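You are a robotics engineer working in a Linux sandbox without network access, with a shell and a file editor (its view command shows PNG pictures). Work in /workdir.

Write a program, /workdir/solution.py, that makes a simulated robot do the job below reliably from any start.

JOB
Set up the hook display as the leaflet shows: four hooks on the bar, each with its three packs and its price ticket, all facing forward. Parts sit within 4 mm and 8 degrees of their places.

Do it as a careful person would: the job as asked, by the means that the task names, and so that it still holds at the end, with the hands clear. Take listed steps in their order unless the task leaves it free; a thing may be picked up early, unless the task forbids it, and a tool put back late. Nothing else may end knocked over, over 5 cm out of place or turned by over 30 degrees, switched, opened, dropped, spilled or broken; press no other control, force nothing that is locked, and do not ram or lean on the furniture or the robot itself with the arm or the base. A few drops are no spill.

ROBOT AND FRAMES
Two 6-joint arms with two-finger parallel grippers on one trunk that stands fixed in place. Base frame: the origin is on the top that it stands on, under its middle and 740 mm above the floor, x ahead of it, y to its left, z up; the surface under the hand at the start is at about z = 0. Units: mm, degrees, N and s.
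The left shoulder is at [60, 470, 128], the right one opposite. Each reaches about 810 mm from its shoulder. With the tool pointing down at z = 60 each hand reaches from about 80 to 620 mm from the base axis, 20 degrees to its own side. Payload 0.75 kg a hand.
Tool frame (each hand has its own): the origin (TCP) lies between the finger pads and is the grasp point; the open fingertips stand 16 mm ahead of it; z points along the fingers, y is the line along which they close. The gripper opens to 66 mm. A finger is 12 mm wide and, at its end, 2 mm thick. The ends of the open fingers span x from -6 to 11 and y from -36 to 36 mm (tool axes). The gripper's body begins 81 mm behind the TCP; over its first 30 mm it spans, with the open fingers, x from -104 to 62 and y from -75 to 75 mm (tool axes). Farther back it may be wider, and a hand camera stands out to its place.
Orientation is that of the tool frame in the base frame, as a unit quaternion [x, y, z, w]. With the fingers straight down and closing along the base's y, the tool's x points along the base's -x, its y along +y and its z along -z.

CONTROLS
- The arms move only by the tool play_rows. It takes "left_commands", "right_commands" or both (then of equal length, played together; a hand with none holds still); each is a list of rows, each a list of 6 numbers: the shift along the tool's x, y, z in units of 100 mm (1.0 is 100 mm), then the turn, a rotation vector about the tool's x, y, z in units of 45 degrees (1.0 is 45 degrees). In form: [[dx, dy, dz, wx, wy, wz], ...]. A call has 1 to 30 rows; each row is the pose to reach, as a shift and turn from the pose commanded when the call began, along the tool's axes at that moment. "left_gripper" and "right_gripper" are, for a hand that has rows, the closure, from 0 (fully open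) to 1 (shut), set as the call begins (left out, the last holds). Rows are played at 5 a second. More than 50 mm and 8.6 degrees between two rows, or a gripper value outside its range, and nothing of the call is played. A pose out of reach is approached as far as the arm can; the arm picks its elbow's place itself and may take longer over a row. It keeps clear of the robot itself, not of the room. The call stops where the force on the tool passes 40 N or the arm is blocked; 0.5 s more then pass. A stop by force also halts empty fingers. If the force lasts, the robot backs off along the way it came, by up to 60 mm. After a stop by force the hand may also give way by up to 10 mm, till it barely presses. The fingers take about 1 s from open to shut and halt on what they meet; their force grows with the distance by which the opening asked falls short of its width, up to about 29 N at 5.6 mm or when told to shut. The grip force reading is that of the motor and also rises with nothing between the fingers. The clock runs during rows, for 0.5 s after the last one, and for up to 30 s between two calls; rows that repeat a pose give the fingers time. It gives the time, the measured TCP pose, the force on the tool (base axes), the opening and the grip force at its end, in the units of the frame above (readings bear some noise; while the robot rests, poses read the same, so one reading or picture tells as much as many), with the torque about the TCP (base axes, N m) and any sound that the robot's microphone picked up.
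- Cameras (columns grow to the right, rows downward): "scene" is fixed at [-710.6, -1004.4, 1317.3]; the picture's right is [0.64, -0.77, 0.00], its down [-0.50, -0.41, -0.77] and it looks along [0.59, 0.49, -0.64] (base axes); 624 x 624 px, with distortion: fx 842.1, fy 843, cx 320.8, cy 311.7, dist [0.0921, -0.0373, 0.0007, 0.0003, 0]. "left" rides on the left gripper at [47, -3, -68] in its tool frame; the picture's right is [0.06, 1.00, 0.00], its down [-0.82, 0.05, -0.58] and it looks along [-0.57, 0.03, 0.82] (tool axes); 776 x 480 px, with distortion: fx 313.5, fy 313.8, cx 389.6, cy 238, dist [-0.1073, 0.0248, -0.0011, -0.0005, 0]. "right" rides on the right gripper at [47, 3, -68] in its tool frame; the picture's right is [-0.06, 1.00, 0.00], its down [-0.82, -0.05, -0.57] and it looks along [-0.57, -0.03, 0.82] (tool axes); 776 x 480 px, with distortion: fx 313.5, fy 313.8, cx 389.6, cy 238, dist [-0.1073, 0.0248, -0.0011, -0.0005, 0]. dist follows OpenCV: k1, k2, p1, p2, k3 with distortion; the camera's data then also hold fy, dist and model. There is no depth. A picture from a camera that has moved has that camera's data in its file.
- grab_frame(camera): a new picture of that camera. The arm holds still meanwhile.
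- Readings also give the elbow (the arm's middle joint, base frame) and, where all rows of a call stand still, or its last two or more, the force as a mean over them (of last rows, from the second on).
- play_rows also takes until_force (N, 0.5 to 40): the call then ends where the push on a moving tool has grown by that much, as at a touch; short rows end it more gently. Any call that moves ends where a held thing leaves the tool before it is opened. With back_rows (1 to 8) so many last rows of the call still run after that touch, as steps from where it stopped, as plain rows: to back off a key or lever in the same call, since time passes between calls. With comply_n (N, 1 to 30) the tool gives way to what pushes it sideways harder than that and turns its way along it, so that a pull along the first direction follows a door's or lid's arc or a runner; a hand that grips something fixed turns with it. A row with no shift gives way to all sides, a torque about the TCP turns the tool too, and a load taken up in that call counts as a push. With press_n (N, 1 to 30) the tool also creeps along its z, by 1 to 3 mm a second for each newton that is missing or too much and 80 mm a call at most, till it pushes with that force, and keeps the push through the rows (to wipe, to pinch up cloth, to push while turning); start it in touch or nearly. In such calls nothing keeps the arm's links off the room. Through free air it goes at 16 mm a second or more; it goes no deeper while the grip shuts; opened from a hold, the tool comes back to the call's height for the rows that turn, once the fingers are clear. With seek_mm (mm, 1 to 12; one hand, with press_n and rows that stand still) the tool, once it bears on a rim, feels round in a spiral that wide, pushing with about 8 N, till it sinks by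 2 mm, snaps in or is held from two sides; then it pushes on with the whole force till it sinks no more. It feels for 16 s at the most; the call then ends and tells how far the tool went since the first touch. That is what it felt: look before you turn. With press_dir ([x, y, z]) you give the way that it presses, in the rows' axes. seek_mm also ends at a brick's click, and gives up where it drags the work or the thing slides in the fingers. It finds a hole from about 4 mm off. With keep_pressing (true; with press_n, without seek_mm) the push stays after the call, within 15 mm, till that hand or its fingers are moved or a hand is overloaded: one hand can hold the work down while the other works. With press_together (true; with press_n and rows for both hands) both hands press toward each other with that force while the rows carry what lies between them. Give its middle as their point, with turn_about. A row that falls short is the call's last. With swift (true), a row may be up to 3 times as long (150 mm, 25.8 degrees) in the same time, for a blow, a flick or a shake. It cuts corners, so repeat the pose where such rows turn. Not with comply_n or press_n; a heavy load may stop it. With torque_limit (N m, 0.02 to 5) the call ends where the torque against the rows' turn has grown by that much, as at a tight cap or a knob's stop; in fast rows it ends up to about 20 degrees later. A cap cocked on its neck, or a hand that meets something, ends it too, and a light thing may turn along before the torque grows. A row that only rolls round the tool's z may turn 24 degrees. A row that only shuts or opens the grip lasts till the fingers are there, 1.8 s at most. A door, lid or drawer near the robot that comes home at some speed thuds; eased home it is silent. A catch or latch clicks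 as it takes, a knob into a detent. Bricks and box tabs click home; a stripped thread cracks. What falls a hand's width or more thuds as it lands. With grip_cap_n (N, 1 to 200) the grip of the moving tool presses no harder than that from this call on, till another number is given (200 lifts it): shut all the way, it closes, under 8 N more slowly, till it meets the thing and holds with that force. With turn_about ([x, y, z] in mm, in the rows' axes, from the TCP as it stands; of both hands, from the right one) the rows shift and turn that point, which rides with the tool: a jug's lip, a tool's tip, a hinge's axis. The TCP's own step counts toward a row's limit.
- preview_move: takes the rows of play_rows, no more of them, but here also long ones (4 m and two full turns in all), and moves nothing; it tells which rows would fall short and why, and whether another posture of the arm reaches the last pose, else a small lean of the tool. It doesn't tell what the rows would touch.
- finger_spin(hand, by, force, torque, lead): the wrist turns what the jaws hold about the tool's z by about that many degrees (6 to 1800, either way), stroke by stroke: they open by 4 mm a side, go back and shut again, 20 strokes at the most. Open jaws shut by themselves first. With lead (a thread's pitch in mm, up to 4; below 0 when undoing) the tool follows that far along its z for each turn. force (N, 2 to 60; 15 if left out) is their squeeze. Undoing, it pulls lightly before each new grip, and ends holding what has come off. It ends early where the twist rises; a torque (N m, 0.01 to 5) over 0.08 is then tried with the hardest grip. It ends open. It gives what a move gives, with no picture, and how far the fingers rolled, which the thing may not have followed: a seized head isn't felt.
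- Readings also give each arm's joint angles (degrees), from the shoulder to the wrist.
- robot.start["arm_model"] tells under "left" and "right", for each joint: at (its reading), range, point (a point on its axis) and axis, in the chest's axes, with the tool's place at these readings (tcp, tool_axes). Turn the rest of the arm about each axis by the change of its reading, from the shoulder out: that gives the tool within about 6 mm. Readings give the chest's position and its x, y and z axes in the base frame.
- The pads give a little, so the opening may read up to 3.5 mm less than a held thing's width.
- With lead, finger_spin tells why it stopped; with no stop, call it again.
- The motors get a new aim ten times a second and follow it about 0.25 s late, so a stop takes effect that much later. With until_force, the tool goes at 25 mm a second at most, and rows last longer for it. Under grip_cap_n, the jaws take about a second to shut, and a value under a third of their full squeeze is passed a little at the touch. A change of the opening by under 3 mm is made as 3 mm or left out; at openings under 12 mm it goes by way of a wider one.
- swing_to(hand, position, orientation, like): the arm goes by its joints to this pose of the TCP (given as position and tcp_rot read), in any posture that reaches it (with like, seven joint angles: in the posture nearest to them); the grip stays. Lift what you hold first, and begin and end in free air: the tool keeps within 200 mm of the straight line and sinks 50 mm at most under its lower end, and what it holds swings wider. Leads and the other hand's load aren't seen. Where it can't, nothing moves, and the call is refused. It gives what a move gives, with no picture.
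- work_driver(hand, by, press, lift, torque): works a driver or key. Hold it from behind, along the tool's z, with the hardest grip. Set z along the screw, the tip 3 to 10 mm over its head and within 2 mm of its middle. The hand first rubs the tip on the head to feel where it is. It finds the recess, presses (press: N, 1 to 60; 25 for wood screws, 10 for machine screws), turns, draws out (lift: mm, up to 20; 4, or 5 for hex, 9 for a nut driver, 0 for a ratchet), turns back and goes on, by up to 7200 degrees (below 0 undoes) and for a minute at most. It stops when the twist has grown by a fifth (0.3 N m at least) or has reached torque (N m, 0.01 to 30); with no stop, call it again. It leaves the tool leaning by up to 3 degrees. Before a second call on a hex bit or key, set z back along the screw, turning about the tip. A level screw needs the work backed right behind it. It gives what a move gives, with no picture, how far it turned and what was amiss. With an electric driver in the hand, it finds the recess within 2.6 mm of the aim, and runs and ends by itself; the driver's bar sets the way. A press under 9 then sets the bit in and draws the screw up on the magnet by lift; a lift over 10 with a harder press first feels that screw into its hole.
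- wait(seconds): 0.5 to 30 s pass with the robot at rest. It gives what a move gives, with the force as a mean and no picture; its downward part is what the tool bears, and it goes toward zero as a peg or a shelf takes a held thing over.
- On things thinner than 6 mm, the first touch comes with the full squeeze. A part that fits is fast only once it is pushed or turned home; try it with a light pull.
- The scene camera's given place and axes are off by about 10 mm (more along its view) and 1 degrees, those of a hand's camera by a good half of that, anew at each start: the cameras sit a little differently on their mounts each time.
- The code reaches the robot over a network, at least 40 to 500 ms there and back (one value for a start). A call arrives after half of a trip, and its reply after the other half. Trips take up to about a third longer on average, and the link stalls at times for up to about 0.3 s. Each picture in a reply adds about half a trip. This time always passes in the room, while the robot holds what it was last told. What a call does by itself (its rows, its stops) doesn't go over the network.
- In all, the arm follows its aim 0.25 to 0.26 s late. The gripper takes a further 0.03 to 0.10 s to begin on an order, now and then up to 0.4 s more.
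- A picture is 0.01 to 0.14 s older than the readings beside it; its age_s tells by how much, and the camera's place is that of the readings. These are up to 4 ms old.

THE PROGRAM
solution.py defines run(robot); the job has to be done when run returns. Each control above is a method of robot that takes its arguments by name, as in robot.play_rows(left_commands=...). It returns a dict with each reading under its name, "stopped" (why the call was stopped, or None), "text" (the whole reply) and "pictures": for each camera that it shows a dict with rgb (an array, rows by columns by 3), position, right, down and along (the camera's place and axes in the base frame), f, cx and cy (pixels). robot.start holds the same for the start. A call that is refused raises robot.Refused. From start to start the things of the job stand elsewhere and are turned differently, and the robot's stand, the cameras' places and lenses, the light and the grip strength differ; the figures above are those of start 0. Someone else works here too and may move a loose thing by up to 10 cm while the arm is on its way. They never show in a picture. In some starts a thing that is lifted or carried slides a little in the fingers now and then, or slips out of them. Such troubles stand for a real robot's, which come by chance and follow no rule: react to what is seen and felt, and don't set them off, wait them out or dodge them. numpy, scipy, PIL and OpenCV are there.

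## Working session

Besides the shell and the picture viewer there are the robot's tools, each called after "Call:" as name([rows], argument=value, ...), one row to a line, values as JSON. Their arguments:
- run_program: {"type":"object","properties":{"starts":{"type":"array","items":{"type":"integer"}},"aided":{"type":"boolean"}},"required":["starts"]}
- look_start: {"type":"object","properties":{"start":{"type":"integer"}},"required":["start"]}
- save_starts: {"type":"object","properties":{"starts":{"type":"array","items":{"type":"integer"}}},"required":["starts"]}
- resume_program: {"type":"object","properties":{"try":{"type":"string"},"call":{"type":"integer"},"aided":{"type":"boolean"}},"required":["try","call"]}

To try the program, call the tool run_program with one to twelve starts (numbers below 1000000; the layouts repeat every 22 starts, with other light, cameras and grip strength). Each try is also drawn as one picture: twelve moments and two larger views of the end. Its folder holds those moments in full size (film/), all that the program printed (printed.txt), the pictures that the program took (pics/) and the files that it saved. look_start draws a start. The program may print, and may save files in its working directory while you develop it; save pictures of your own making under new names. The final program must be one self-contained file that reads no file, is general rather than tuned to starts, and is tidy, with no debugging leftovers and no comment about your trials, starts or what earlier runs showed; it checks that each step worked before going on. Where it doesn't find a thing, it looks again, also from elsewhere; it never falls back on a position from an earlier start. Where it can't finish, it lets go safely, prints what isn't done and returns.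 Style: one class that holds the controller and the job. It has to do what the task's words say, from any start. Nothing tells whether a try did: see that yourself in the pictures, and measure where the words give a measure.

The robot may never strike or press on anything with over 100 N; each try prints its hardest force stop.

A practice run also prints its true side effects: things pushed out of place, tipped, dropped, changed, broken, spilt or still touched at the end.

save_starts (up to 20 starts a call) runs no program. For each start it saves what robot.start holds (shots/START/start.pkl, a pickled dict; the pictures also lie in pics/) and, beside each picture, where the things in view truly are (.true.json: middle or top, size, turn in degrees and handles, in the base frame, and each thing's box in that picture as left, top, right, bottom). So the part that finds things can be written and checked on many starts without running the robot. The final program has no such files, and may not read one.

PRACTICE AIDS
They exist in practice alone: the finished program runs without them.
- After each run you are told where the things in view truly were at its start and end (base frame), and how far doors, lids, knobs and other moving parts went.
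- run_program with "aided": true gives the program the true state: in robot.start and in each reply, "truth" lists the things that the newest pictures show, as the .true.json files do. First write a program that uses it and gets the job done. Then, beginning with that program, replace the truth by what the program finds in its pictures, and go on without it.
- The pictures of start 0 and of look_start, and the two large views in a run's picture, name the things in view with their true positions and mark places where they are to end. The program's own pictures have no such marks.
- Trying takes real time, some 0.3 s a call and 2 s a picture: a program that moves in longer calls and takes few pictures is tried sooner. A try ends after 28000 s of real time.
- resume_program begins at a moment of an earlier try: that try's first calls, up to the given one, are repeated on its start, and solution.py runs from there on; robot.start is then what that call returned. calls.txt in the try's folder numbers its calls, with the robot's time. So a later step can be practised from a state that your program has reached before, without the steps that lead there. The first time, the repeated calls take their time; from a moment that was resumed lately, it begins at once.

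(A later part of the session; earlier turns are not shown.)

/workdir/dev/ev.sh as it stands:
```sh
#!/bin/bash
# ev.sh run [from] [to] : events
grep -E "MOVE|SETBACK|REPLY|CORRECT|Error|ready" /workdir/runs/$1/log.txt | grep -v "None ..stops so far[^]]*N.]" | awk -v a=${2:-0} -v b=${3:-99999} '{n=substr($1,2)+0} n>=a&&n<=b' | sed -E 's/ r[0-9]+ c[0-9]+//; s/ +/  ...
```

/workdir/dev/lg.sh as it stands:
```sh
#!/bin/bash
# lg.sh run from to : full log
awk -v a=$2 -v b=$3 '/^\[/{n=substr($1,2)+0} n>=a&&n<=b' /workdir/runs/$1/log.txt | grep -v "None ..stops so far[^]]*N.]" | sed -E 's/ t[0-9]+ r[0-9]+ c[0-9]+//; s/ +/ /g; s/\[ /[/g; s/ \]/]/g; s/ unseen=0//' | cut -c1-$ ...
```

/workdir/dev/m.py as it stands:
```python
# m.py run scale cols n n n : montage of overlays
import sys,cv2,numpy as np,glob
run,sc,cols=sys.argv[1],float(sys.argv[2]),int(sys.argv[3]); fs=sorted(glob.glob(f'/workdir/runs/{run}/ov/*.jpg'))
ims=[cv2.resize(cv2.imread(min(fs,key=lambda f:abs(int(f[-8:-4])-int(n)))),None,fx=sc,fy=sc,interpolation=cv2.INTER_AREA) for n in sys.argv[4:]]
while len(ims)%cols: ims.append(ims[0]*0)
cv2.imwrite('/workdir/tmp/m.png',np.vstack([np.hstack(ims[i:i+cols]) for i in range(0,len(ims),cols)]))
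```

Call:
run_program(starts=[112,113,115,116,118,119,120,122,123,125,127,128], aided=true)

```text
start 112: the program ran to its end; ended at 1599 s after 729 calls; force stops 0; side effects: none; picture: runs/038_start112/film.png
truly, at the start (base frame, mm): display hook middle [235.0, 391.0, 23.0], turned 110.0 degrees; green price ticket middle [412.0, -428.0, 27.0], turned -90.0 degrees; scourer pack middle [228.0, -83.0, 52.0], turned -132.0 degrees; scourer pack middle [173.0, 72.0, 52.0], turned 144.0 degrees; scourer pack middle [156.0, -113.0, 52.0], turned -72.0 degrees; display hook middle [632.0, 121.0, 23.0], turned 26.0 degrees; blue price ticket middle [412.0, -332.0, 27.0], turned -90.0 degrees; rim block pack middle [339.0, 345.0, 62.0], turned -117.0 degrees; rim block pack middle [268.0, 23.0, 62.0], turned 168.0 degrees; rim block pack middle [403.0, 296.0, 62.0], turned -116.0 degrees; display hook middle [389.0, -23.0, 23.0], turned -132.0 degrees; red price ticket middle [468.0, -428.0, 27.0], turned -90.0 degrees; lint sheet pack middle [336.0, -483.0, 67.0], turned 67.0 degrees; lint sheet pack middle [201.0, 153.0, 67.0], turned 164.0 degrees; lint sheet pack middle [590.0, 267.0, 67.0], turned -105.0 degrees; display hook middle [509.0, 26.0, 23.0], turned 18.0 degrees
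truly, at the end (base frame, mm): display hook middle [384.0, 30.0, 196.0], turned -90.0 degrees; green price ticket middle [433.0, 118.0, 232.0], turned -90.0 degrees; scourer pack middle [382.0, 118.0, 147.0], turned -90.0 degrees; scourer pack middle [411.0, 119.0, 147.0], turned -90.0 degrees; scourer pack middle [156.0, -113.0, 52.0], turned -72.0 degrees; display hook middle [384.0, -59.0, 196.0], turned -90.0 degrees; blue price ticket middle [433.0, 29.0, 232.0], turned -89.0 degrees; rim block pack middle [382.0, 30.0, 137.0], turned -90.0 degrees; rim block pack middle [409.0, 30.0, 137.0], turned -90.0 degrees; rim block pack middle [354.0, 30.0, 137.0], turned -90.0 degrees; display hook middle [384.0, -149.0, 196.0], turned -90.0 degrees; red price ticket middle [433.0, -59.0, 232.0], turned -91.0 degrees; lint sheet pack middle [411.0, -59.0, 132.0], turned -90.0 degrees; lint sheet pack middle [355.0, -59.0, 132.0], turned -90.0 degrees; lint sheet pack middle [382.0, -59.0, 132.0], turned -90.0 degrees; display hook middle [384.0, 118.0, 196.0], turned -90.0 degrees
Not done: green pack 3.

start 113: the program ran to its end; ended at 1013 s after 555 calls; force stops 0; side effects: none; picture: runs/038_start113/film.png
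truly, at the start (base frame, mm): display hook middle [379.0, 354.0, 23.0], turned -91.0 degrees; green price ticket middle [412.0, -428.0, 27.0], turned -90.0 degrees; scourer pack middle [306.0, -495.0, 52.0], turned 29.0 degrees; scourer pack middle [190.0, 389.0, 52.0], turned -71.0 degrees; scourer pack middle [253.0, -213.0, 52.0], turned -99.0 degrees; display hook middle [627.0, 407.0, 23.0], turned 156.0 degrees; blue price ticket middle [412.0, -332.0, 27.0], turned -90.0 degrees; rim block pack middle [639.0, 96.0, 62.0], turned -24.0 degrees; rim block pack middle [298.0, -110.0, 62.0], turned 27.0 degrees; rim block pack middle [574.0, 294.0, 62.0], turned -131.0 degrees; display hook middle [423.0, 166.0, 23.0], turned -116.0 degrees; red price ticket middle [468.0, -428.0, 27.0], turned -90.0 degrees; lint sheet pack middle [357.0, -91.0, 67.0], turned -80.0 degrees; lint sheet pack middle [196.0, 528.0, 67.0], turned -141.0 degrees; lint sheet pack middle [254.0, 453.0, 67.0], turned -10.0 degrees; display hook middle [291.0, 68.0, 23.0], turned 176.0 degrees
truly, at the end (base frame, mm): display hook middle [384.0, 119.0, 196.0], turned -90.0 degrees; green price ticket middle [433.0, 119.0, 232.0], turned -91.0 degrees; scourer pack middle [353.0, 119.0, 147.0], turned -90.0 degrees; scourer pack middle [410.0, 119.0, 147.0], turned -90.0 degrees; scourer pack middle [382.0, 119.0, 147.0], turned -90.0 degrees; display hook middle [384.0, 31.0, 196.0], turned -90.0 degrees; blue price ticket middle [433.0, 32.0, 232.0], turned -91.0 degrees; rim block pack middle [411.0, 31.0, 137.0], turned -90.0 degrees; rim block pack middle [381.0, 31.0, 137.0], turned -90.0 degrees; rim block pack middle [355.0, 31.0, 137.0], turned -90.0 degrees; display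 hook middle [423.0, 166.0, 23.0], turned -116.0 degrees; red price ticket middle [468.0, -428.0, 27.0], turned -90.0 degrees; lint sheet pack middle [205.0, -94.0, 67.0], turned -97.0 degrees; lint sheet pack middle [196.0, 528.0, 67.0], turned -141.0 degrees; lint sheet pack middle [254.0, 453.0, 67.0], turned -10.0 degrees; display hook middle [384.0, -150.0, 196.0], turned -90.0 degrees
Not done: hook 3, red pack 1, red pack 2, red pack 3, red ticket.

start 115: the program ran to its end; ended at 2826 s after 1401 calls; force stops 0; side effects: none; picture: runs/038_start115/film.png
truly, at the start (base frame, mm): display hook middle [247.0, 404.0, 23.0], turned -88.0 degrees; green price ticket middle [412.0, -528.0, 27.0], turned -90.0 degrees; scourer pack middle [224.0, -148.0, 52.0], turned -170.0 degrees; scourer pack middle [118.0, -44.0, 52.0], turned -22.0 degrees; scourer pack middle [284.0, -594.0, 52.0], turned -10.0 degrees; display hook middle [393.0, 335.0, 23.0], turned 50.0 degrees; blue price ticket middle [412.0, -432.0, 27.0], turned -90.0 degrees; rim block pack middle [357.0, -69.0, 62.0], turned -13.0 degrees; rim block pack middle [395.0, -192.0, 62.0], turned -170.0 degrees; rim block pack middle [268.0, -29.0, 62.0], turned 86.0 degrees; display hook middle [319.0, 36.0, 23.0], turned -173.0 degrees; red price ticket middle [468.0, -528.0, 27.0], turned -90.0 degrees; lint sheet pack middle [226.0, -534.0, 67.0], turned -1.0 degrees; lint sheet pack middle [511.0, 264.0, 67.0], turned 80.0 degrees; lint sheet pack middle [328.0, 204.0, 67.0], turned -85.0 degrees; display hook middle [633.0, 442.0, 23.0], turned 134.0 degrees
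truly, at the end (base frame, mm): display hook middle [384.0, 20.0, 196.0], turned -90.0 degrees; green price ticket middle [412.0, -528.0, 27.0], turned -90.0 degrees; scourer pack middle [224.0, -148.0, 52.0], turned -170.0 degrees; scourer pack middle [381.0, 20.0, 147.0], turned -90.0 degrees; scourer pack middle [410.0, 20.0, 147.0], turned -90.0 degrees; display hook middle [384.0, -71.0, 196.0], turned -90.0 degrees; blue price ticket middle [412.0, -432.0, 27.0], turned -90.0 degrees; rim block pack middle [410.0, -71.0, 137.0], turned -90.0 degrees; rim block pack middle [383.0, -70.0, 137.0], turned -90.0 degrees; rim block pack middle [233.0, -20.0, 62.0], turned 101.0 degrees; display hook middle [384.0, -161.0, 196.0], turned -90.0 degrees; red price ticket middle [468.0, -528.0, 27.0], turned -90.0 degrees; lint sheet pack middle [410.0, -161.0, 132.0], turned -90.0 degrees; lint sheet pack middle [511.0, 264.0, 67.0], turned 80.0 degrees; lint sheet pack middle [382.0, -161.0, 132.0], turned -90.0 degrees; display hook middle [633.0, 442.0, 23.0], turned 134.0 degrees
crash dev cap

start 116: the program ran to its end; ended at 1428 s after 769 calls; force stops 0; side effects: none; picture: runs/038_start116/film.png
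truly, at the start (base frame, mm): green price ticket middle [362.0, -478.0, 27.0], turned -90.0 degrees; scourer pack middle [279.0, -443.0, 52.0], turned 153.0 degrees; scourer pack middle [305.0, 64.0, 52.0], turned 78.0 degrees; scourer pack middle [339.0, -35.0, 52.0], turned 60.0 degrees; display hook middle [166.0, 69.0, 23.0], turned -35.0 degrees; blue price ticket middle [362.0, -382.0, 27.0], turned -90.0 degrees; rim block pack middle [190.0, -50.0, 62.0], turned -87.0 degrees; rim block pack middle [486.0, -130.0, 62.0], turned -76.0 degrees; rim block pack middle [246.0, 249.0, 62.0], turned 44.0 degrees; display hook middle [542.0, 14.0, 23.0], turned 100.0 degrees; red price ticket middle [418.0, -478.0, 27.0], turned -90.0 degrees; lint sheet pack middle [374.0, -306.0, 67.0], turned 149.0 degrees; lint sheet pack middle [108.0, 271.0, 67.0], turned -72.0 degrees; lint sheet pack middle [358.0, 381.0, 67.0], turned -83.0 degrees; display hook middle [582.0, 157.0, 23.0], turned 177.0 degrees; yellow price ticket middle [418.0, -382.0, 27.0], turned -90.0 degrees
truly, at the end (base frame, mm): display hook middle [334.0, -20.0, 196.0], turned -90.0 degrees; green price ticket middle [383.0, 70.0, 232.0], turned -89.0 degrees; scourer pack middle [304.0, 69.0, 147.0], turned -90.0 degrees; scourer pack middle [361.0, 69.0, 147.0], turned -90.0 degrees; scourer pack middle [330.0, 69.0, 147.0], turned -90.0 degrees; display hook middle [334.0, 69.0, 196.0], turned -90.0 degrees; blue price ticket middle [382.0, -20.0, 232.0], turned -91.0 degrees; rim block pack middle [359.0, -20.0, 137.0], turned -90.0 degrees; rim block pack middle [303.0, -20.0, 137.0], turned -90.0 degrees; rim block pack middle [333.0, -20.0, 137.0], turned -90.0 degrees; display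 hook middle [334.0, -200.0, 196.0], turned -90.0 degrees; red price ticket middle [383.0, -110.0, 232.0], turned -90.0 degrees; lint sheet pack middle [332.0, -110.0, 132.0], turned -90.0 degrees; lint sheet pack middle [303.0, -110.0, 132.0], turned -90.0 degrees; lint sheet pack middle [360.0, -110.0, 132.0], turned -90.0 degrees; display hook middle [334.0, -110.0, 196.0], turned -90.0 degrees
The display is set up.

start 118: the program ran to its end; ended at 1744 s after 960 calls; force stops 0; side effects: none; picture: runs/038_start118/film.png
truly, at the start (base frame, mm): display hook middle [594.0, 228.0, 23.0], turned 1.0 degrees; green price ticket middle [412.0, -328.0, 27.0], turned -90.0 degrees; scourer pack middle [106.0, -343.0, 52.0], turned 173.0 degrees; scourer pack middle [142.0, 97.0, 52.0], turned 139.0 degrees; scourer pack middle [207.0, -175.0, 52.0], turned -2.0 degrees; display hook middle [650.0, 487.0, 23.0], turned 152.0 degrees; blue price ticket middle [412.0, -232.0, 27.0], turned -90.0 degrees; rim block pack middle [139.0, 303.0, 62.0], turned -90.0 degrees; rim block pack middle [322.0, -48.0, 62.0], turned 138.0 degrees; rim block pack middle [289.0, 135.0, 62.0], turned -76.0 degrees; display hook middle [347.0, 415.0, 23.0], turned 172.0 degrees; red price ticket middle [468.0, -328.0, 27.0], turned -90.0 degrees; lint sheet pack middle [150.0, -75.0, 67.0], turned 13.0 degrees; lint sheet pack middle [358.0, 117.0, 67.0], turned -166.0 degrees; lint sheet pack middle [495.0, 292.0, 67.0], turned 164.0 degrees; display hook middle [315.0, 586.0, 23.0], turned -65.0 degrees
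truly, at the end (base frame, mm): display hook middle [384.0, -50.0, 196.0], turned -90.0 degrees; green price ticket middle [433.0, 219.0, 232.0], turned -90.0 degrees; scourer pack middle [355.0, 219.0, 147.0], turned -90.0 degrees; scourer pack middle [411.0, 219.0, 147.0], turned -90.0 degrees; scourer pack middle [383.0, 219.0, 147.0], turned -90.0 degrees; display hook middle [384.0, 40.0, 196.0], turned -90.0 degrees; blue price ticket middle [433.0, 129.0, 232.0], turned -90.0 degrees; rim block pack middle [411.0, 129.0, 137.0], turned -90.0 degrees; rim block pack middle [382.0, 129.0, 137.0], turned -90.0 degrees; rim block pack middle [355.0, 129.0, 137.0], turned -90.0 degrees; display hook middle [384.0, 129.0, 196.0], turned -90.0 degrees; red price ticket middle [433.0, 40.0, 232.0], turned -90.0 degrees; lint sheet pack middle [355.0, 40.0, 132.0], turned -90.0 degrees; lint sheet pack middle [411.0, 40.0, 132.0], turned -90.0 degrees; lint sheet pack middle [382.0, 40.0, 132.0], turned -90.0 degrees; display hook middle [384.0, 219.0, 196.0], turned -90.0 degrees
The display is set up.

start 119: the program ran to its end; ended at 1629 s after 739 calls; force stops 0; side effects: none; picture: runs/038_start119/film.png
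truly, at the start (base frame, mm): display hook middle [608.0, 502.0, 23.0], turned 105.0 degrees; green price ticket middle [412.0, -428.0, 27.0], turned -90.0 degrees; scourer pack middle [363.0, -513.0, 52.0], turned -156.0 degrees; scourer pack middle [221.0, 221.0, 52.0], turned -54.0 degrees; scourer pack middle [224.0, -376.0, 52.0], turned 79.0 degrees; display hook middle [426.0, 516.0, 23.0], turned 113.0 degrees; blue price ticket middle [412.0, -332.0, 27.0], turned -90.0 degrees; rim block pack middle [577.0, 404.0, 62.0], turned 7.0 degrees; rim block pack middle [392.0, -88.0, 62.0], turned 140.0 degrees; rim block pack middle [285.0, 296.0, 62.0], turned -27.0 degrees; display hook middle [668.0, 208.0, 23.0], turned 33.0 degrees; red price ticket middle [468.0, -428.0, 27.0], turned -90.0 degrees; lint sheet pack middle [245.0, -536.0, 67.0], turned 167.0 degrees; lint sheet pack middle [62.0, 278.0, 67.0], turned 23.0 degrees; lint sheet pack middle [302.0, 105.0, 67.0], turned -81.0 degrees; yellow price ticket middle [468.0, -332.0, 27.0], turned -90.0 degrees
truly, at the end (base frame, mm): display hook middle [384.0, -150.0, 196.0], turned -90.0 degrees; green price ticket middle [433.0, 120.0, 232.0], turned -90.0 degrees; scourer pack middle [383.0, 120.0, 147.0], turned -90.0 degrees; scourer pack middle [411.0, 120.0, 147.0], turned -90.0 degrees; scourer pack middle [354.0, 120.0, 147.0], turned -90.0 degrees; display hook middle [384.0, 120.0, 196.0], turned -90.0 degrees; blue price ticket middle [433.0, 30.0, 232.0], turned -90.0 degrees; rim block pack middle [410.0, 31.0, 137.0], turned -90.0 degrees; rim block pack middle [354.0, 31.0, 137.0], turned -90.0 degrees; rim block pack middle [382.0, 31.0, 137.0], turned -90.0 degrees; display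 hook middle [384.0, 31.0, 196.0], turned -90.0 degrees; red price ticket middle [433.0, -59.0, 232.0], turned -91.0 degrees; lint sheet pack middle [410.0, -59.0, 132.0], turned -90.0 degrees; lint sheet pack middle [354.0, -59.0, 132.0], turned -90.0 degrees; lint sheet pack middle [382.0, -59.0, 132.0], turned -90.0 degrees; display hook middle [384.0, -59.0, 196.0], turned -90.0 degrees
The display is set up.

start 120: the program ran to its end; ended at 1683 s after 820 calls; force stops 0; side effects: none; picture: runs/038_start120/film.png
truly, at the start (base frame, mm): display hook middle [191.0, 504.0, 23.0], turned -144.0 degrees; green price ticket middle [412.0, -328.0, 27.0], turned -90.0 degrees; scourer pack middle [89.0, -218.0, 52.0], turned -26.0 degrees; scourer pack middle [374.0, 515.0, 52.0], turned 35.0 degrees; scourer pack middle [314.0, -39.0, 52.0], turned -16.0 degrees; display hook middle [516.0, 467.0, 23.0], turned -22.0 degrees; blue price ticket middle [412.0, -232.0, 27.0], turned -90.0 degrees; rim block pack middle [331.0, 417.0, 62.0], turned 172.0 degrees; rim block pack middle [389.0, 59.0, 62.0], turned -70.0 degrees; rim block pack middle [522.0, 663.0, 62.0], turned 149.0 degrees; display hook middle [345.0, 637.0, 23.0], turned -115.0 degrees; red price ticket middle [468.0, -328.0, 27.0], turned -90.0 degrees; lint sheet pack middle [149.0, 12.0, 67.0], turned 101.0 degrees; lint sheet pack middle [243.0, 132.0, 67.0], turned -160.0 degrees; lint sheet pack middle [551.0, 294.0, 67.0], turned 52.0 degrees; display hook middle [562.0, 182.0, 23.0], turned -49.0 degrees
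truly, at the end (base frame, mm): display hook middle [384.0, 129.0, 196.0], turned -90.0 degrees; green price ticket middle [433.0, 219.0, 232.0], turned -89.0 degrees; scourer pack middle [355.0, 220.0, 147.0], turned -90.0 degrees; scourer pack middle [382.0, 219.0, 147.0], turned -90.0 degrees; scourer pack middle [410.0, 219.0, 147.0], turned -90.0 degrees; display hook middle [384.0, 41.0, 196.0], turned -90.0 degrees; blue price ticket middle [432.0, 129.0, 232.0], turned -90.0 degrees; rim block pack middle [411.0, 129.0, 137.0], turned -90.0 degrees; rim block pack middle [381.0, 129.0, 137.0], turned -90.0 degrees; rim block pack middle [354.0, 129.0, 137.0], turned -90.0 degrees; display hook middle [384.0, 220.0, 196.0], turned -90.0 degrees; red price ticket middle [432.0, 41.0, 232.0], turned -90.0 degrees; lint sheet pack middle [382.0, 41.0, 132.0], turned -90.0 degrees; lint sheet pack middle [410.0, 41.0, 132.0], turned -90.0 degrees; lint sheet pack middle [353.0, 41.0, 132.0], turned -90.0 degrees; display hook middle [384.0, -49.0, 196.0], turned -90.0 degrees
The display is set up.

start 122: the program ran to its end; ended at 651 s after 265 calls; force stops 0; side effects: hd hook is still touched; picture: runs/038_start122/film.png
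truly, at the start (base frame, mm): display hook middle [314.0, 616.0, 23.0], turned 150.0 degrees; green price ticket middle [412.0, -328.0, 27.0], turned -90.0 degrees; scourer pack middle [361.0, -173.0, 52.0], turned -41.0 degrees; scourer pack middle [340.0, 61.0, 52.0], turned 127.0 degrees; scourer pack middle [183.0, -72.0, 52.0], turned -70.0 degrees; display hook middle [621.0, 313.0, 23.0], turned 89.0 degrees; blue price ticket middle [412.0, -232.0, 27.0], turned -90.0 degrees; rim block pack middle [171.0, 163.0, 62.0], turned -101.0 degrees; rim block pack middle [142.0, -238.0, 62.0], turned -50.0 degrees; rim block pack middle [153.0, 572.0, 62.0], turned -115.0 degrees; display hook middle [189.0, 333.0, 23.0], turned -163.0 degrees; red price ticket middle [468.0, -328.0, 27.0], turned -90.0 degrees; lint sheet pack middle [404.0, -394.0, 67.0], turned 32.0 degrees; lint sheet pack middle [432.0, 496.0, 67.0], turned -157.0 degrees; lint sheet pack middle [425.0, 646.0, 67.0], turned -142.0 degrees; display hook middle [571.0, 87.0, 23.0], turned -74.0 degrees
truly, at the end (base frame, mm): display hook middle [384.0, 220.0, 196.0], turned -90.0 degrees; green price ticket middle [412.0, -328.0, 27.0], turned -90.0 degrees; scourer pack middle [361.0, -173.0, 52.0], turned -41.0 degrees; scourer pack middle [156.0, 54.0, 52.0], turned -63.0 degrees; scourer pack middle [183.0, -72.0, 52.0], turned -70.0 degrees; display hook middle [384.0, 40.0, 197.0], turned -90.0 degrees; blue price ticket middle [412.0, -232.0, 27.0], turned -90.0 degrees; rim block pack middle [171.0, 163.0, 62.0], turned -101.0 degrees; rim block pack middle [142.0, -238.0, 62.0], turned -50.0 degrees; rim block pack middle [153.0, 572.0, 62.0], turned -115.0 degrees; display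 hook middle [384.0, 131.0, 196.0], turned -90.0 degrees; red price ticket middle [468.0, -328.0, 27.0], turned -90.0 degrees; lint sheet pack middle [404.0, -394.0, 67.0], turned 32.0 degrees; lint sheet pack middle [432.0, 496.0, 67.0], turned -157.0 degrees; lint sheet pack middle [425.0, 646.0, 67.0], turned -142.0 degrees; display hook middle [385.0, -74.0, 220.0], turned -87.0 degrees
crash dev cap

start 123: the program ran to its end; ended at 1787 s after 860 calls; force stops 0; side effects: none; picture: runs/038_start123/film.png
truly, at the start (base frame, mm): display hook middle [378.0, 469.0, 23.0], turned 158.0 degrees; green price ticket middle [412.0, -428.0, 27.0], turned -90.0 degrees; scourer pack middle [332.0, -333.0, 52.0], turned -137.0 degrees; scourer pack middle [510.0, 306.0, 52.0], turned -104.0 degrees; scourer pack middle [354.0, -72.0, 52.0], turned -129.0 degrees; display hook middle [61.0, 325.0, 23.0], turned -98.0 degrees; blue price ticket middle [412.0, -332.0, 27.0], turned -90.0 degrees; rim block pack middle [405.0, 106.0, 62.0], turned -82.0 degrees; rim block pack middle [301.0, 48.0, 62.0], turned 15.0 degrees; rim block pack middle [268.0, 343.0, 62.0], turned 54.0 degrees; display hook middle [260.0, 483.0, 23.0], turned -101.0 degrees; red price ticket middle [468.0, -428.0, 27.0], turned -90.0 degrees; lint sheet pack middle [220.0, -334.0, 67.0], turned -169.0 degrees; lint sheet pack middle [237.0, 111.0, 67.0], turned -164.0 degrees; lint sheet pack middle [461.0, 557.0, 67.0], turned -42.0 degrees; display hook middle [582.0, 331.0, 23.0], turned 18.0 degrees
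truly, at the end (base frame, mm): display hook middle [384.0, 30.0, 196.0], turned -90.0 degrees; green price ticket middle [412.0, -428.0, 27.0], turned -90.0 degrees; scourer pack middle [382.0, 120.0, 147.0], turned -90.0 degrees; scourer pack middle [355.0, 120.0, 147.0], turned -90.0 degrees; scourer pack middle [409.0, 120.0, 147.0], turned -90.0 degrees; display hook middle [384.0, -59.0, 196.0], turned -90.0 degrees; blue price ticket middle [433.0, 30.0, 232.0], turned -89.0 degrees; rim block pack middle [354.0, 30.0, 137.0], turned -90.0 degrees; rim block pack middle [409.0, 30.0, 137.0], turned -90.0 degrees; rim block pack middle [383.0, 30.0, 137.0], turned -90.0 degrees; display hook middle [384.0, 120.0, 196.0], turned -90.0 degrees; red price ticket middle [434.0, -59.0, 232.0], turned -90.0 degrees; lint sheet pack middle [410.0, -59.0, 132.0], turned -90.0 degrees; lint sheet pack middle [353.0, -59.0, 132.0], turned -90.0 degrees; lint sheet pack middle [382.0, -59.0, 132.0], turned -90.0 degrees; display hook middle [384.0, -149.0, 196.0], turned -90.0 degrees
Not done: green ticket.

start 125: the program ran to its end; ended at 1681 s after 825 calls; force stops 0; side effects: none; picture: runs/038_start125/film.png
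truly, at the start (base frame, mm): display hook middle [173.0, 375.0, 23.0], turned -83.0 degrees; green price ticket middle [412.0, -428.0, 27.0], turned -90.0 degrees; scourer pack middle [-32.0, -340.0, 52.0], turned 1.0 degrees; scourer pack middle [142.0, 70.0, 52.0], turned 99.0 degrees; scourer pack middle [375.0, -21.0, 52.0], turned -70.0 degrees; display hook middle [494.0, 321.0, 23.0], turned 76.0 degrees; blue price ticket middle [412.0, -332.0, 27.0], turned -90.0 degrees; rim block pack middle [386.0, 82.0, 62.0], turned 50.0 degrees; rim block pack middle [248.0, -36.0, 62.0], turned 172.0 degrees; rim block pack middle [340.0, 384.0, 62.0], turned -102.0 degrees; display hook middle [420.0, 501.0, 23.0], turned 156.0 degrees; red price ticket middle [468.0, -428.0, 27.0], turned -90.0 degrees; lint sheet pack middle [232.0, -274.0, 67.0], turned 172.0 degrees; lint sheet pack middle [79.0, 311.0, 67.0], turned 99.0 degrees; lint sheet pack middle [522.0, 190.0, 67.0], turned -161.0 degrees; display hook middle [261.0, 61.0, 23.0], turned -1.0 degrees
truly, at the end (base frame, mm): display hook middle [384.0, 120.0, 196.0], turned -90.0 degrees; green price ticket middle [433.0, 120.0, 232.0], turned -90.0 degrees; scourer pack middle [355.0, 120.0, 147.0], turned -90.0 degrees; scourer pack middle [410.0, 120.0, 147.0], turned -90.0 degrees; scourer pack middle [381.0, 120.0, 147.0], turned -90.0 degrees; display hook middle [384.0, -59.0, 196.0], turned -90.0 degrees; blue price ticket middle [433.0, 29.0, 232.0], turned -90.0 degrees; rim block pack middle [410.0, 30.0, 137.0], turned -90.0 degrees; rim block pack middle [354.0, 30.0, 137.0], turned -90.0 degrees; rim block pack middle [382.0, 30.0, 137.0], turned -90.0 degrees; display hook middle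 [384.0, 30.0, 196.0], turned -90.0 degrees; red price ticket middle [433.0, -58.0, 232.0], turned -91.0 degrees; lint sheet pack middle [382.0, -59.0, 132.0], turned -90.0 degrees; lint sheet pack middle [354.0, -59.0, 132.0], turned -90.0 degrees; lint sheet pack middle [410.0, -59.0, 132.0], turned -90.0 degrees; display hook middle [384.0, -150.0, 196.0], turned -90.0 degrees
The display is set up.

start 127: the program ran to its end; ended at 1316 s after 755 calls; force stops 0; side effects: none; picture: runs/038_start127/film.png
truly, at the start (base frame, mm): display hook middle [636.0, 323.0, 23.0], turned 180.0 degrees; green price ticket middle [412.0, -528.0, 27.0], turned -90.0 degrees; scourer pack middle [615.0, 89.0, 52.0], turned -43.0 degrees; scourer pack middle [331.0, -512.0, 52.0], turned -89.0 degrees; display hook middle [131.0, 290.0, 23.0], turned -50.0 degrees; blue price ticket middle [412.0, -432.0, 27.0], turned -90.0 degrees; rim block pack middle [454.0, 336.0, 62.0], turned 51.0 degrees; rim block pack middle [362.0, 7.0, 62.0], turned 100.0 degrees; rim block pack middle [358.0, 333.0, 62.0], turned -12.0 degrees; display hook middle [284.0, 404.0, 23.0], turned -89.0 degrees; red price ticket middle [468.0, -528.0, 27.0], turned -90.0 degrees; lint sheet pack middle [319.0, -173.0, 67.0], turned -116.0 degrees; lint sheet pack middle [294.0, -38.0, 67.0], turned -154.0 degrees; lint sheet pack middle [237.0, 297.0, 67.0], turned 61.0 degrees; display hook middle [544.0, 242.0, 23.0], turned 32.0 degrees; yellow price ticket middle [468.0, -432.0, 27.0], turned -90.0 degrees
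truly, at the end (base frame, mm): display hook middle [384.0, -250.0, 196.0], turned -90.0 degrees; green price ticket middle [433.0, 21.0, 232.0], turned -89.0 degrees; scourer pack middle [382.0, 21.0, 147.0], turned -90.0 degrees; scourer pack middle [355.0, 21.0, 147.0], turned -90.0 degrees; scourer pack middle [409.0, 21.0, 147.0], turned -90.0 degrees; display hook middle [384.0, 21.0, 196.0], turned -90.0 degrees; blue price ticket middle [433.0, -69.0, 232.0], turned -90.0 degrees; rim block pack middle [354.0, -69.0, 137.0], turned -90.0 degrees; rim block pack middle [408.0, -69.0, 137.0], turned -90.0 degrees; rim block pack middle [381.0, -69.0, 137.0], turned -90.0 degrees; display hook middle [384.0, -159.0, 196.0], turned -90.0 degrees; red price ticket middle [433.0, -159.0, 232.0], turned -91.0 degrees; lint sheet pack middle [382.0, -159.0, 132.0], turned -90.0 degrees; lint sheet pack middle [410.0, -159.0, 132.0], turned -90.0 degrees; lint sheet pack middle [354.0, -159.0, 132.0], turned -90.0 degrees; display hook middle [384.0, -69.0, 196.0], turned -90.0 degrees
The display is set up.

start 128: the program ran to its end; ended at 1805 s after 828 calls; force stops 0; side effects: none; picture: runs/038_start128/film.png
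truly, at the start (base frame, mm): display hook middle [415.0, 420.0, 23.0], turned 162.0 degrees; green price ticket middle [412.0, -528.0, 27.0], turned -90.0 degrees; scourer pack middle [169.0, -63.0, 52.0], turned -26.0 degrees; scourer pack middle [343.0, -78.0, 52.0], turned -177.0 degrees; scourer pack middle [89.0, -199.0, 52.0], turned 38.0 degrees; display hook middle [259.0, 433.0, 23.0], turned -134.0 degrees; blue price ticket middle [412.0, -432.0, 27.0], turned -90.0 degrees; rim block pack middle [340.0, -171.0, 62.0], turned -70.0 degrees; rim block pack middle [266.0, 237.0, 62.0], turned 58.0 degrees; display hook middle [292.0, -58.0, 13.0], turned 159.0 degrees; red price ticket middle [468.0, -528.0, 27.0], turned -90.0 degrees; lint sheet pack middle [321.0, -518.0, 67.0], turned -14.0 degrees; lint sheet pack middle [655.0, 261.0, 67.0], turned -39.0 degrees; lint sheet pack middle [164.0, 217.0, 67.0], turned -137.0 degrees; display hook middle [618.0, -84.0, 23.0], turned 22.0 degrees; yellow price ticket middle [468.0, -432.0, 27.0], turned -90.0 degrees
truly, at the end (base frame, mm): display hook middle [384.0, 20.0, 196.0], turned -90.0 degrees; green price ticket middle [434.0, 20.0, 232.0], turned -90.0 degrees; scourer pack middle [382.0, 20.0, 147.0], turned -90.0 degrees; scourer pack middle [355.0, 20.0, 147.0], turned -90.0 degrees; scourer pack middle [410.0, 20.0, 147.0], turned -90.0 degrees; display hook middle [384.0, -250.0, 196.0], turned -90.0 degrees; blue price ticket middle [433.0, -70.0, 232.0], turned -90.0 degrees; rim block pack middle [382.0, -71.0, 137.0], turned -90.0 degrees; rim block pack middle [411.0, -71.0, 137.0], turned -90.0 degrees; rim block pack middle [354.0, -71.0, 137.0], turned -90.0 degrees;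 display hook middle [384.0, -71.0, 196.0], turned -90.0 degrees; red price ticket middle [433.0, -159.0, 232.0], turned -91.0 degrees; lint sheet pack middle [410.0, -160.0, 132.0], turned -90.0 degrees; lint sheet pack middle [355.0, -160.0, 132.0], turned -90.0 degrees; lint sheet pack middle [383.0, -160.0, 132.0], turned -90.0 degrees; display hook middle [384.0, -160.0, 196.0], turned -90.0 degrees
The display is set up.
```

```bash
cd /workdir && echo == 112; W=140 dev/ev.sh 038_start112 | grep -E "NO MOVE|SETBACK|REPLY|green pack"; echo == 122; W=140 dev/ev.sh 038_start122 120; echo == 123;  W=140 dev/ev.sh 038_start123 | grep -E "NO MOVE|SETBACK|REPLY|ticket"
```

```text
== 112
[93 t293] SETBACK the hand no longer fits at a hook
[358 t864] MOVE left green pack [174 63 51] -> green pack 1 cost 0.8 a [0.3 0. -1. ] c [-0. -1. -0.] plan 0.9s
[401 t952] MOVE left green pack [229 -91 51] -> green pack 2 cost 0.7 a [0.2 0. -1. ] c [-0. -1. -0.] plan 0.7s
[525 t1201] CORRECT green pack 3 [-20 -0.4 -2.8 0.1 0.8 -2.6]
[533 t1218] SETBACK the fingers missed a green pack
[533 t1218] CORRECT green pack 3 [-20 -0.4 -2.8 0.1 0.8 -2.6]
[541 t1232] SETBACK the fingers missed a green pack
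[541 t1232] CORRECT green pack 3 [-20 -0.4 -2.8 0.1 0.8 -2.6]
[549 t1246] SETBACK the fingers missed a green pack
== 122
[137 t406] MOVE left hook [612 305 22] -> hook 3 cost 3.8 a [0. -0.5 -0.9] c [1. 0. 0.] plan 0.4s
[162 t445] MOVE left hook [561 75 22] -> [212 -205 31] cost 9.1 a [-0. -0.9 -0.4] c [1. -0. -0.] plan 30s
[192 t539] MOVE right hook [171 -179 15] -> [260 -220 31] cost 4.3 a [-0.3 0. -1. ] c [0. 1. 0.] plan 1.6s
[214 t580] MOVE right hook [293 -255 22 ] -> hook 4 cost 4.0 a [0.4 0. -0.9] c [0. 1. 0.] plan 0.4s
[265 t651] SETBACK the right arm is not where it was sent
[265 t651] NO MOVE for ['hook 4'] missing ['yellow ticket']
[265 t651] NO MOVE for ['hook 4'] missing ['yellow ticket']
[265 t651] NO MOVE for ['hook 4'] missing ['yellow ticket']
[265 t651] NO MOVE for ['green pack 1', 'blue pack 1', 'red pack 1'] missing ['yellow ticket']
[265 t651] NO MOVE for ['green pack 1', 'blue pack 1', 'red pack 1'] missing ['yellow ticket']
[265 t651] NO MOVE for ['green pack 1', 'blue pack 1', 'red pack 1'] missing ['yellow ticket']
[265 t651] NO MOVE for ['green pack 2', 'blue pack 2', 'red pack 2'] missing ['yellow ticket']
[265 t651] NO MOVE for ['green pack 2', 'blue pack 2', 'red pack 2'] missing ['yellow ticket']
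[265 t651] NO MOVE for ['green pack 2', 'blue pack 2', 'red pack 2'] missing ['yellow ticket']
== 123
[211 t500] REPLY stopped in row 6 (left hand): the held thing left the tool
[213 t504] SETBACK a hook slipped out of the left hand
[249 t592] REPLY stopped in row 9 (left hand): the held thing left the tool
[251 t596] SETBACK a hook slipped out of the left hand
[432 t945] REPLY stopped in row 20 (left hand): the held thing left the tool
[434 t949] SETBACK a red pack slipped out of the left hand
[726 t1526] MOVE right yellow ticket [469 -324 26] -> yellow ticket cost 1.6 a [0. 0.2 -1. ] c [1. 0. 0.] plan 0.9s
[769 t1597] MOVE right red ticket [470 -421 26] -> red ticket cost 2.1 a [0. 0.5 -0.9] c [1. 0. 0.] plan 0.9s
[803 t1651] MOVE right blue ticket [415 -325 26] -> [200 19 219] HANDOVER cost 2.1 a [0. 0.6 -0.8] c [1. 0. 0.] plan 3.4s
[827 t1695] MOVE left blue ticket [201 19 228] -> blue ticket cost 0.5 a [0. -0.5 -0.9] c [1. 0. 0.] plan 0.0s
[846 t1724] NO MOVE for ['green ticket'] missing []
[846 t1724] NO MOVE for ['green ticket'] missing []
[846 t1724] NO MOVE for ['green ticket'] missing []
```

```bash
cd /workdir && W=120 dev/ev.sh 038_start115 0 560; grep -B1 -E "^ +[+-] hook" runs/038_start115/log.txt | grep -E "hook|look" | sed -E 's/ +/ /g' | cut -c1-70 | head -30
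```

```text
[10 t19] ready True [437 -106 -0. ] [array([2.2, -0.2, -6.6, -0.4, -0.2, -0.2]), array([-3.5, -0.5, 8.9, -0. , -0.7, 0.2
[34 t120] MOVE right blue pack [397 -183 61] -> [307 -411 91] cost 2.9 a [0. 0.5 -0.9] c [1. 0. 0.] plan 6.0s
[52 t159] MOVE right blue pack [359 -59 62 ] -> [132 -136 91] cost 1.8 a [0.9 0. -0.5] c [0. 1. 0.] plan 4.5s
[71 t202] MOVE right blue pack [269 -19 62 ] -> [232 -11 91] cost 2.4 a [0.3 0. -1. ] c [0. 1. 0.] plan 3.7s
[87 t233] MOVE right hook [321 45 22] -> hook 3 cost 2.0 a [0.1 0. -1. ] c [0. 1. 0.] plan 0.8s
[109 t275] MOVE left hook [251 415 23] -> hook 1 cost 4.0 a [0.6 0. -0.8] c [0. 1. 0.] plan 0.6s
[136 t319] CORRECT hook 1 [-0.2 -1.3 -1.7 0.1 -1.8 0.9]
[139 t326] CORRECTED hook 1 [-0.1 -1.1 -1.7 0.1 -1.8 0.4] | true display hook [384, 20, 196] yaw -90 tilt 2
[139 t326] MOVE left hook [398 343 22] -> [247 142 31] cost 3.2 a [0.2 0. -1. ] c [-0. -1. -0.] plan 0.8s
[159 t357] MOVE right hook [207 114 15] -> hook 2 cost 3.3 a [0.4 0. -0.9] c [0. 1. 0.] plan 0.4s
[182 t400] MOVE right blue pack [131 -136 62] -> blue pack 1 cost 0.3 a [0.3 0. -1. ] c [-0. -1. -0.] plan 0.6s
[201 t430] MOVE right red pack [226 -527 67] -> red pack 1 cost 0.7 a [0.3 0. -1. ] c [-0. -1. -0.] plan 0.8s
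[222 t475] MOVE right yellow pack [286 -520 57] -> yellow pack 1 cost 0.5 a [0.3 0. -1. ] c [-0. -1. -0.] plan 0.8s
[241 t511] REPLY None ['heard: thud']
[262 t557] MOVE right yellow pack [222 -213 57 ] -> yellow pack 1 cost 1.0 a [0.3 0. -0.9] c [0. 1. 0.] plan 203s
[291 t631] MOVE right yellow pack [372 -314 13] -> [108 -264 14] cost 3.7 a [-1. 0. -0.3] c [0. 1. 0.] plan 7.1s
[307 t667] MOVE right green pack [287 -587 51] -> green pack 1 cost 1.0 a [0.6 0. -0.8] c [-0. -1. -0.] plan 5.0s
[329 t713] MOVE left yellow pack [553 63 56] -> [157 88 81] cost 3.5 a [0. 0.7 -0.7] c [1. 0. 0.] plan 5.9s
[350 t756] MOVE right yellow pack [160 89 56] -> yellow pack 1 cost 0.9 a [0.5 0. -0.9] c [0. 1. 0.] plan 5.0s
[377 t811] CORRECT red pack 1 [2.2 0.7 -1.4 0.1 0.1 -0. ]
[389 t829] CORRECTED red pack 1 [0.3 -1. -1.2 -0.4 -0.3 -0.1] | true lint sheet pack [410, -161, 132] yaw -90 tilt 0
[389 t829] MOVE right yellow pack [384 -321 24] -> [303 -585 24 ] cost 3.8 a [0. -1. -0.] c [1. 0. 0.] plan 5.1s
[407 t868] MOVE right yellow pack [132 -262 11] -> [107 -236 81] cost 1.9 a [-0.9 0. -0.5] c [0. 1. 0.] plan 6.9s
[424 t905] MOVE right yellow pack [108 -237 56] -> yellow pack 1 cost 0.3 a [0.5 0. -0.9] c [0. 1. 0.] plan 4.6s
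[448 t952] MOVE right yellow pack [361 -313 14 ] -> [132 -261 13] cost 5.0 a [-1. 0. -0.] c [0. 1. 0.] plan 6.1s
[463 t982] MOVE right yellow pack [307 -559 22] -> [307 -536 81] cost 2.3 a [0. -0.7 -0.7] c [1. 0. 0.] plan 7.5s
[480 t1018] MOVE right yellow pack [307 -534 56] -> yellow pack 1 cost 0.3 a [0.5 0. -0.9] c [0. 1. 0.] plan 4.4s
[506 t1066] MOVE right yellow pack [361 -298 13] -> [237 -562 13] cost 4.1 a [-1. 0. -0.3] c [0. 1. 0.] plan 6.3s
[522 t1102] MOVE right yellow pack [155 -261 11] -> [107 -261 81] cost 1.3 a [-0.7 0. -0.7] c [0. 1. 0.] plan 6.1s
[539 t1136] MOVE right yellow pack [107 -262 56] -> yellow pack 1 cost 0.3 a [0.5 0. -0.9] c [0. 1. 0.] plan 4.1s
 if s.n>CAP['calls'] or time.time()-T_START>CAP['real']: raise SystemError('dev cap')
SystemError: dev cap
 + hook [250.1 417. 23. ] rest=1 yaw=1
 + hook [626.2 451.2 23.2] rest=1 yaw=-137
 + hook [482.2 357.5 17.4] rest=0 yaw=91
 - hook [634.9 451.8 16.8]
 - hook [482.2 357.5 17.4]
[29 t100 r342 c56] look left 5.3s loc=1 [-0.3 -1.6 0.3 0.3 -0.1 0.1] u
 + hook [ 388. -241.1 196.2] rest=None yaw=0
[34 t120 r388 c62] look left 0.5s loc=1 [-0.9 0.5 -0.2 0.2 0.1 -0.1] u
 - hook [ 388. -241.1 196.2]
```

```bash
cd /workdir && cat > dev/pm.sh <<'E'
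#!/bin/bash
# pm.sh run 'kind' : additions/removals
awk -v k="$2" '/^\[/{n=substr($1,2)+0} /^ +[+-] /&&index($0,k){print n,$0}' /workdir/runs/$1/log.txt | sed -E 's/ +/ /g'
E
chmod +x dev/pm.sh; dev/pm.sh 038_start115 hook | head -20; echo; dev/pm.sh 038_start112 'green pack'; echo; dev/pm.sh 038_start123 'green ticket'; echo; dev/pm.sh 038_start122 'yellow ticket'; echo; dev/lg.sh 038_start122 222 265 | grep -v "NO MOVE" | head -40
```

```text
12 + hook [250.1 417. 23. ] rest=1 yaw=1
23 + hook [626.2 451.2 23.2] rest=1 yaw=-137
23 + hook [482.2 357.5 17.4] rest=0 yaw=91
23 - hook [634.9 451.8 16.8]
25 - hook [482.2 357.5 17.4]
29 + hook [ 388. -241.1 196.2] rest=None yaw=0
34 - hook [ 388. -241.1 196.2]

32 + green pack [ 157.5 -119.7 52.1] rest=0 yaw=18
523 + green pack [334.6 111.6 146.4] rest=None yaw=-3
525 - green pack [334.6 111.6 146.4]

12 + green ticket [550.1 271.1 2.8] rest=0 yaw=144
12 - green ticket [591.3 326.6 3.3]
849 + green ticket [ 414.7 -421.9 27. ] rest=1 yaw=-0
853 - green ticket [520.6 282.6 1.6]

18 + yellow ticket [ 147.7 -313.9 5.5] rest=0 yaw=171
20 + yellow ticket [ 434.3 -269.5 36.2] rest=None yaw=-10
20 - yellow ticket [ 147.7 -313.9 5.5]
22 + yellow ticket [ 447.7 -255.9 35.8] rest=None yaw=-5
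22 - yellow ticket [ 444.3 -272. 38.7]
34 - yellow ticket [ 439.2 -268.3 38.9]
36 + yellow ticket [ 442.5 -258.5 37.6] rest=None yaw=-6
48 - yellow ticket [ 452.6 -284.8 40.7]
50 + yellow ticket [ 431.2 -237.8 35.3] rest=None yaw=-3
228 + yellow ticket [ 419.3 -242.4 38. ] rest=None yaw=-5
228 - yellow ticket [ 449.4 -257.4 39.3]

[222] settle(1.6) [-1.2 -1.1 -0.1 -0.4 0.1 0.2] -> [1.2 0.6 0.1 0.1 -0.4 -0.3] in 1 F=[-1.8 -0.6 -0.4]
[225] look right 0.4s loc=1 [-0.3 -5.8 -6.2 0.6 -0.1 -0.] unseen=28 inhand=[-0.3 0. 0.4 0.2 0.5 -0.2] w=29.7
[225] took hook w 29.7
[228] look right 1.2s loc=0 unseen=82 inhand=[0. 0. -0.2 -0.1 0.4 -0.1] w=29.7
 + yellow ticket [419.3 -242.4 38.] rest=None yaw=-5
 - yellow ticket [449.4 -257.4 39.3]
[232] settle(2) [8.5 -4.6 -3.1 -0.1 -0.4 -1.] -> [6.6 -5.8 -2.2 -0.6 -0.2 -0.9] in 3 F=[1.2 5.7 7.5]
[232] carry to [424.9 -59.6 227.] miss [6.6 -5.8 -2.2] F=[1.2 5.7 7.5]
[233] look right 1.1s loc=0 unseen=81 inhand=[-5.2 -0. 3.5 0.8 31.5 1.1] w=29.4
[236] settle((1, 0.8, 3)) [18.5 -5.9 -5.4 -0.2 -31.7 -0.] -> [4. -8.4 -9.3 -0.6 -1. -1.4] in 3 F=[0.3 6.8 5.2]
[237] lower to [425.4 -59.6 205.] +8 miss [3.6 -8.7 -23.3] F=[-3.1 3.5 14.4]
[241] settle(2) [3.9 -5.6 -5.4 -0.7 0.7 -0.6] -> [3.4 -3.7 -4.8 -0.5 1.3 -0.2] in 3 F=[-4.1 -1.5 4.3]
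[241] carry to [424.9 -59.6 227.] miss [3.4 -3.7 -4.8] F=[-4.1 -1.5 4.3]
[242] look right 1.3s loc=0 unseen=81 inhand=[-2.3 0.6 -0.5 2.5 11.4 0.7] w=29.7
[245] settle((1, 0.8, 3)) [9.2 -4.1 -5.6 0.5 -10. 2.1] -> [7.5 -5.6 -8.1 0.1 -0.4 -0.4] in 3 F=[-11. -6.3 8.]
[246] lower to [425.4 -59.6 205.] +8 miss [7.3 -6.6 -22.3] F=[-11.9 -2.2 17.]
[250] settle(2) [7.2 -5.7 -8.1 -1.1 0.5 -0.8] -> [7.2 -5.6 -7.9 -0.8 0.2 -0.6] in 3 F=[-11.7 -6.3 8.4]
[250] carry to [424.9 -59.6 227.] miss [7.2 -5.6 -7.9] F=[-11.7 -6.3 8.4]
[251] look right 0.7s loc=0 unseen=81 inhand=[-0.1 0.1 -0.6 1.3 -0.1 1.] w=30.0
[254] settle((1, 0.8, 3)) [7.6 -6.1 -8.1 -1.1 0.2 0.8] -> [7.2 -5.4 -8. -0.4 0.4 -0.2] in 3 F=[-12.2 -4.2 8.7]
[255] lower to [425.4 -59.6 205.] +8 miss [7.3 -6.2 -22.5] F=[-14.5 -4.3 19.2]
[259] settle(2) [6.6 -5.7 -7.9 -0.7 0.6 -0.7] -> [6.5 -5.6 -7.8 -0.6 0.6 -0.6] in 3 F=[-11.2 -4.9 10.9]
[259] carry to [424.9 -59.6 227.] miss [6.5 -5.6 -7.8] F=[-11.2 -4.9 10.9]
[260] look right 0.6s loc=0 unseen=81 inhand=[-0.4 0.2 -0.5 0.8 0.5 0.8] w=30.0
[263] settle((1, 0.8, 3)) [7. -6.2 -8.1 -1. 0. 0.3] -> [1.6 -4.9 -6.8 -0.7 0.9 -0.4] in 3 F=[1.9 8.1 5.6]
[264] lower to [425.4 -59.6 205.] +8 miss [-2.1 -4.8 -20.1] F=[-0.6 6.5 15.5]
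[265] SETBACK the right arm is not where it was sent
[265] Setback: the right arm is not where it was sent.
[265] Traceback (most recent call last):
 File "solution.py", line 5, in run
 try: j.run()
 ~~~~~^^
 File "/workdir/core.py", line 2730, in run
 self.work()
 ~~~~~~~~~^^
 File "/workdir/core.py", line 2708, in work
 if self.knocks > 3 or not self.advance():
 ~~~~~~~~~~~~^^
 File "/workdir/dev/devjob.py", line 160, in advance
 try: return Job.advance(s)
```

```bash
cd /workdir && grep -E "ready|look right" runs/038_start122/log.txt | sed -E 's/ t[0-9]+ r[0-9]+ c[0-9]+//; s/ +/ /g' | cut -c1-150 | head -24; python dev/m.py 038_start122 0.6 3 18 20 22 34 225 228
```

```text
[10] ready True [425.4 75.4 0. ] [array([-0.3, 5. , 0.5, -0.3, -0.2, -0.1]), array([ 0.3, -0.8, 2.4, -0.2, -0.3, 0.1])]
[18] look right 9.0s loc=1 [-26.8 -25.6 20.4 -1.9 -0.4 -3.3] unseen=472
[20] look right 8.6s loc=0 unseen=377
[22] look right 7.9s loc=1 [-13.2 -8.5 -3. -1.9 -0.5 2.2] unseen=324
[24] look right 7.7s loc=0 unseen=296
[26] look right 7.5s loc=0 unseen=306
[28] look right 8.9s loc=0 unseen=272
[30] look right 6.0s loc=0 unseen=250
[32] look right 5.5s loc=1 [-17.2 10.4 1.3 0.7 -1.7 2.3] unseen=196
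[34] look right 7.7s loc=0 unseen=215
[36] look right 7.1s loc=0 unseen=177
[38] look right 7.3s loc=1 [ 1.3 -1.8 0.2 -0. 0.3 0.2] unseen=157
[40] look right 5.9s loc=0 unseen=145
[42] look right 5.3s loc=0 unseen=135
[44] look right 5.9s loc=0 unseen=120
[46] look right 6.6s loc=1 [-1.5 14.7 -1.8 -0.5 0.8 0.3] unseen=164
[48] look right 6.8s loc=0 unseen=135
[50] look right 5.9s loc=0 unseen=117
[52] look right 5.2s loc=0 unseen=99
[54] look right 4.4s loc=0 unseen=89
[185] look right 2.4s loc=0 unseen=70
[188] look right 0.9s loc=0 unseen=43
[190] look right 0.4s loc=0 unseen=28
[192] look right 0.9s loc=1 [ 6.1 1.8 5. 0.7 -2.7 -0.4] unseen=28
```

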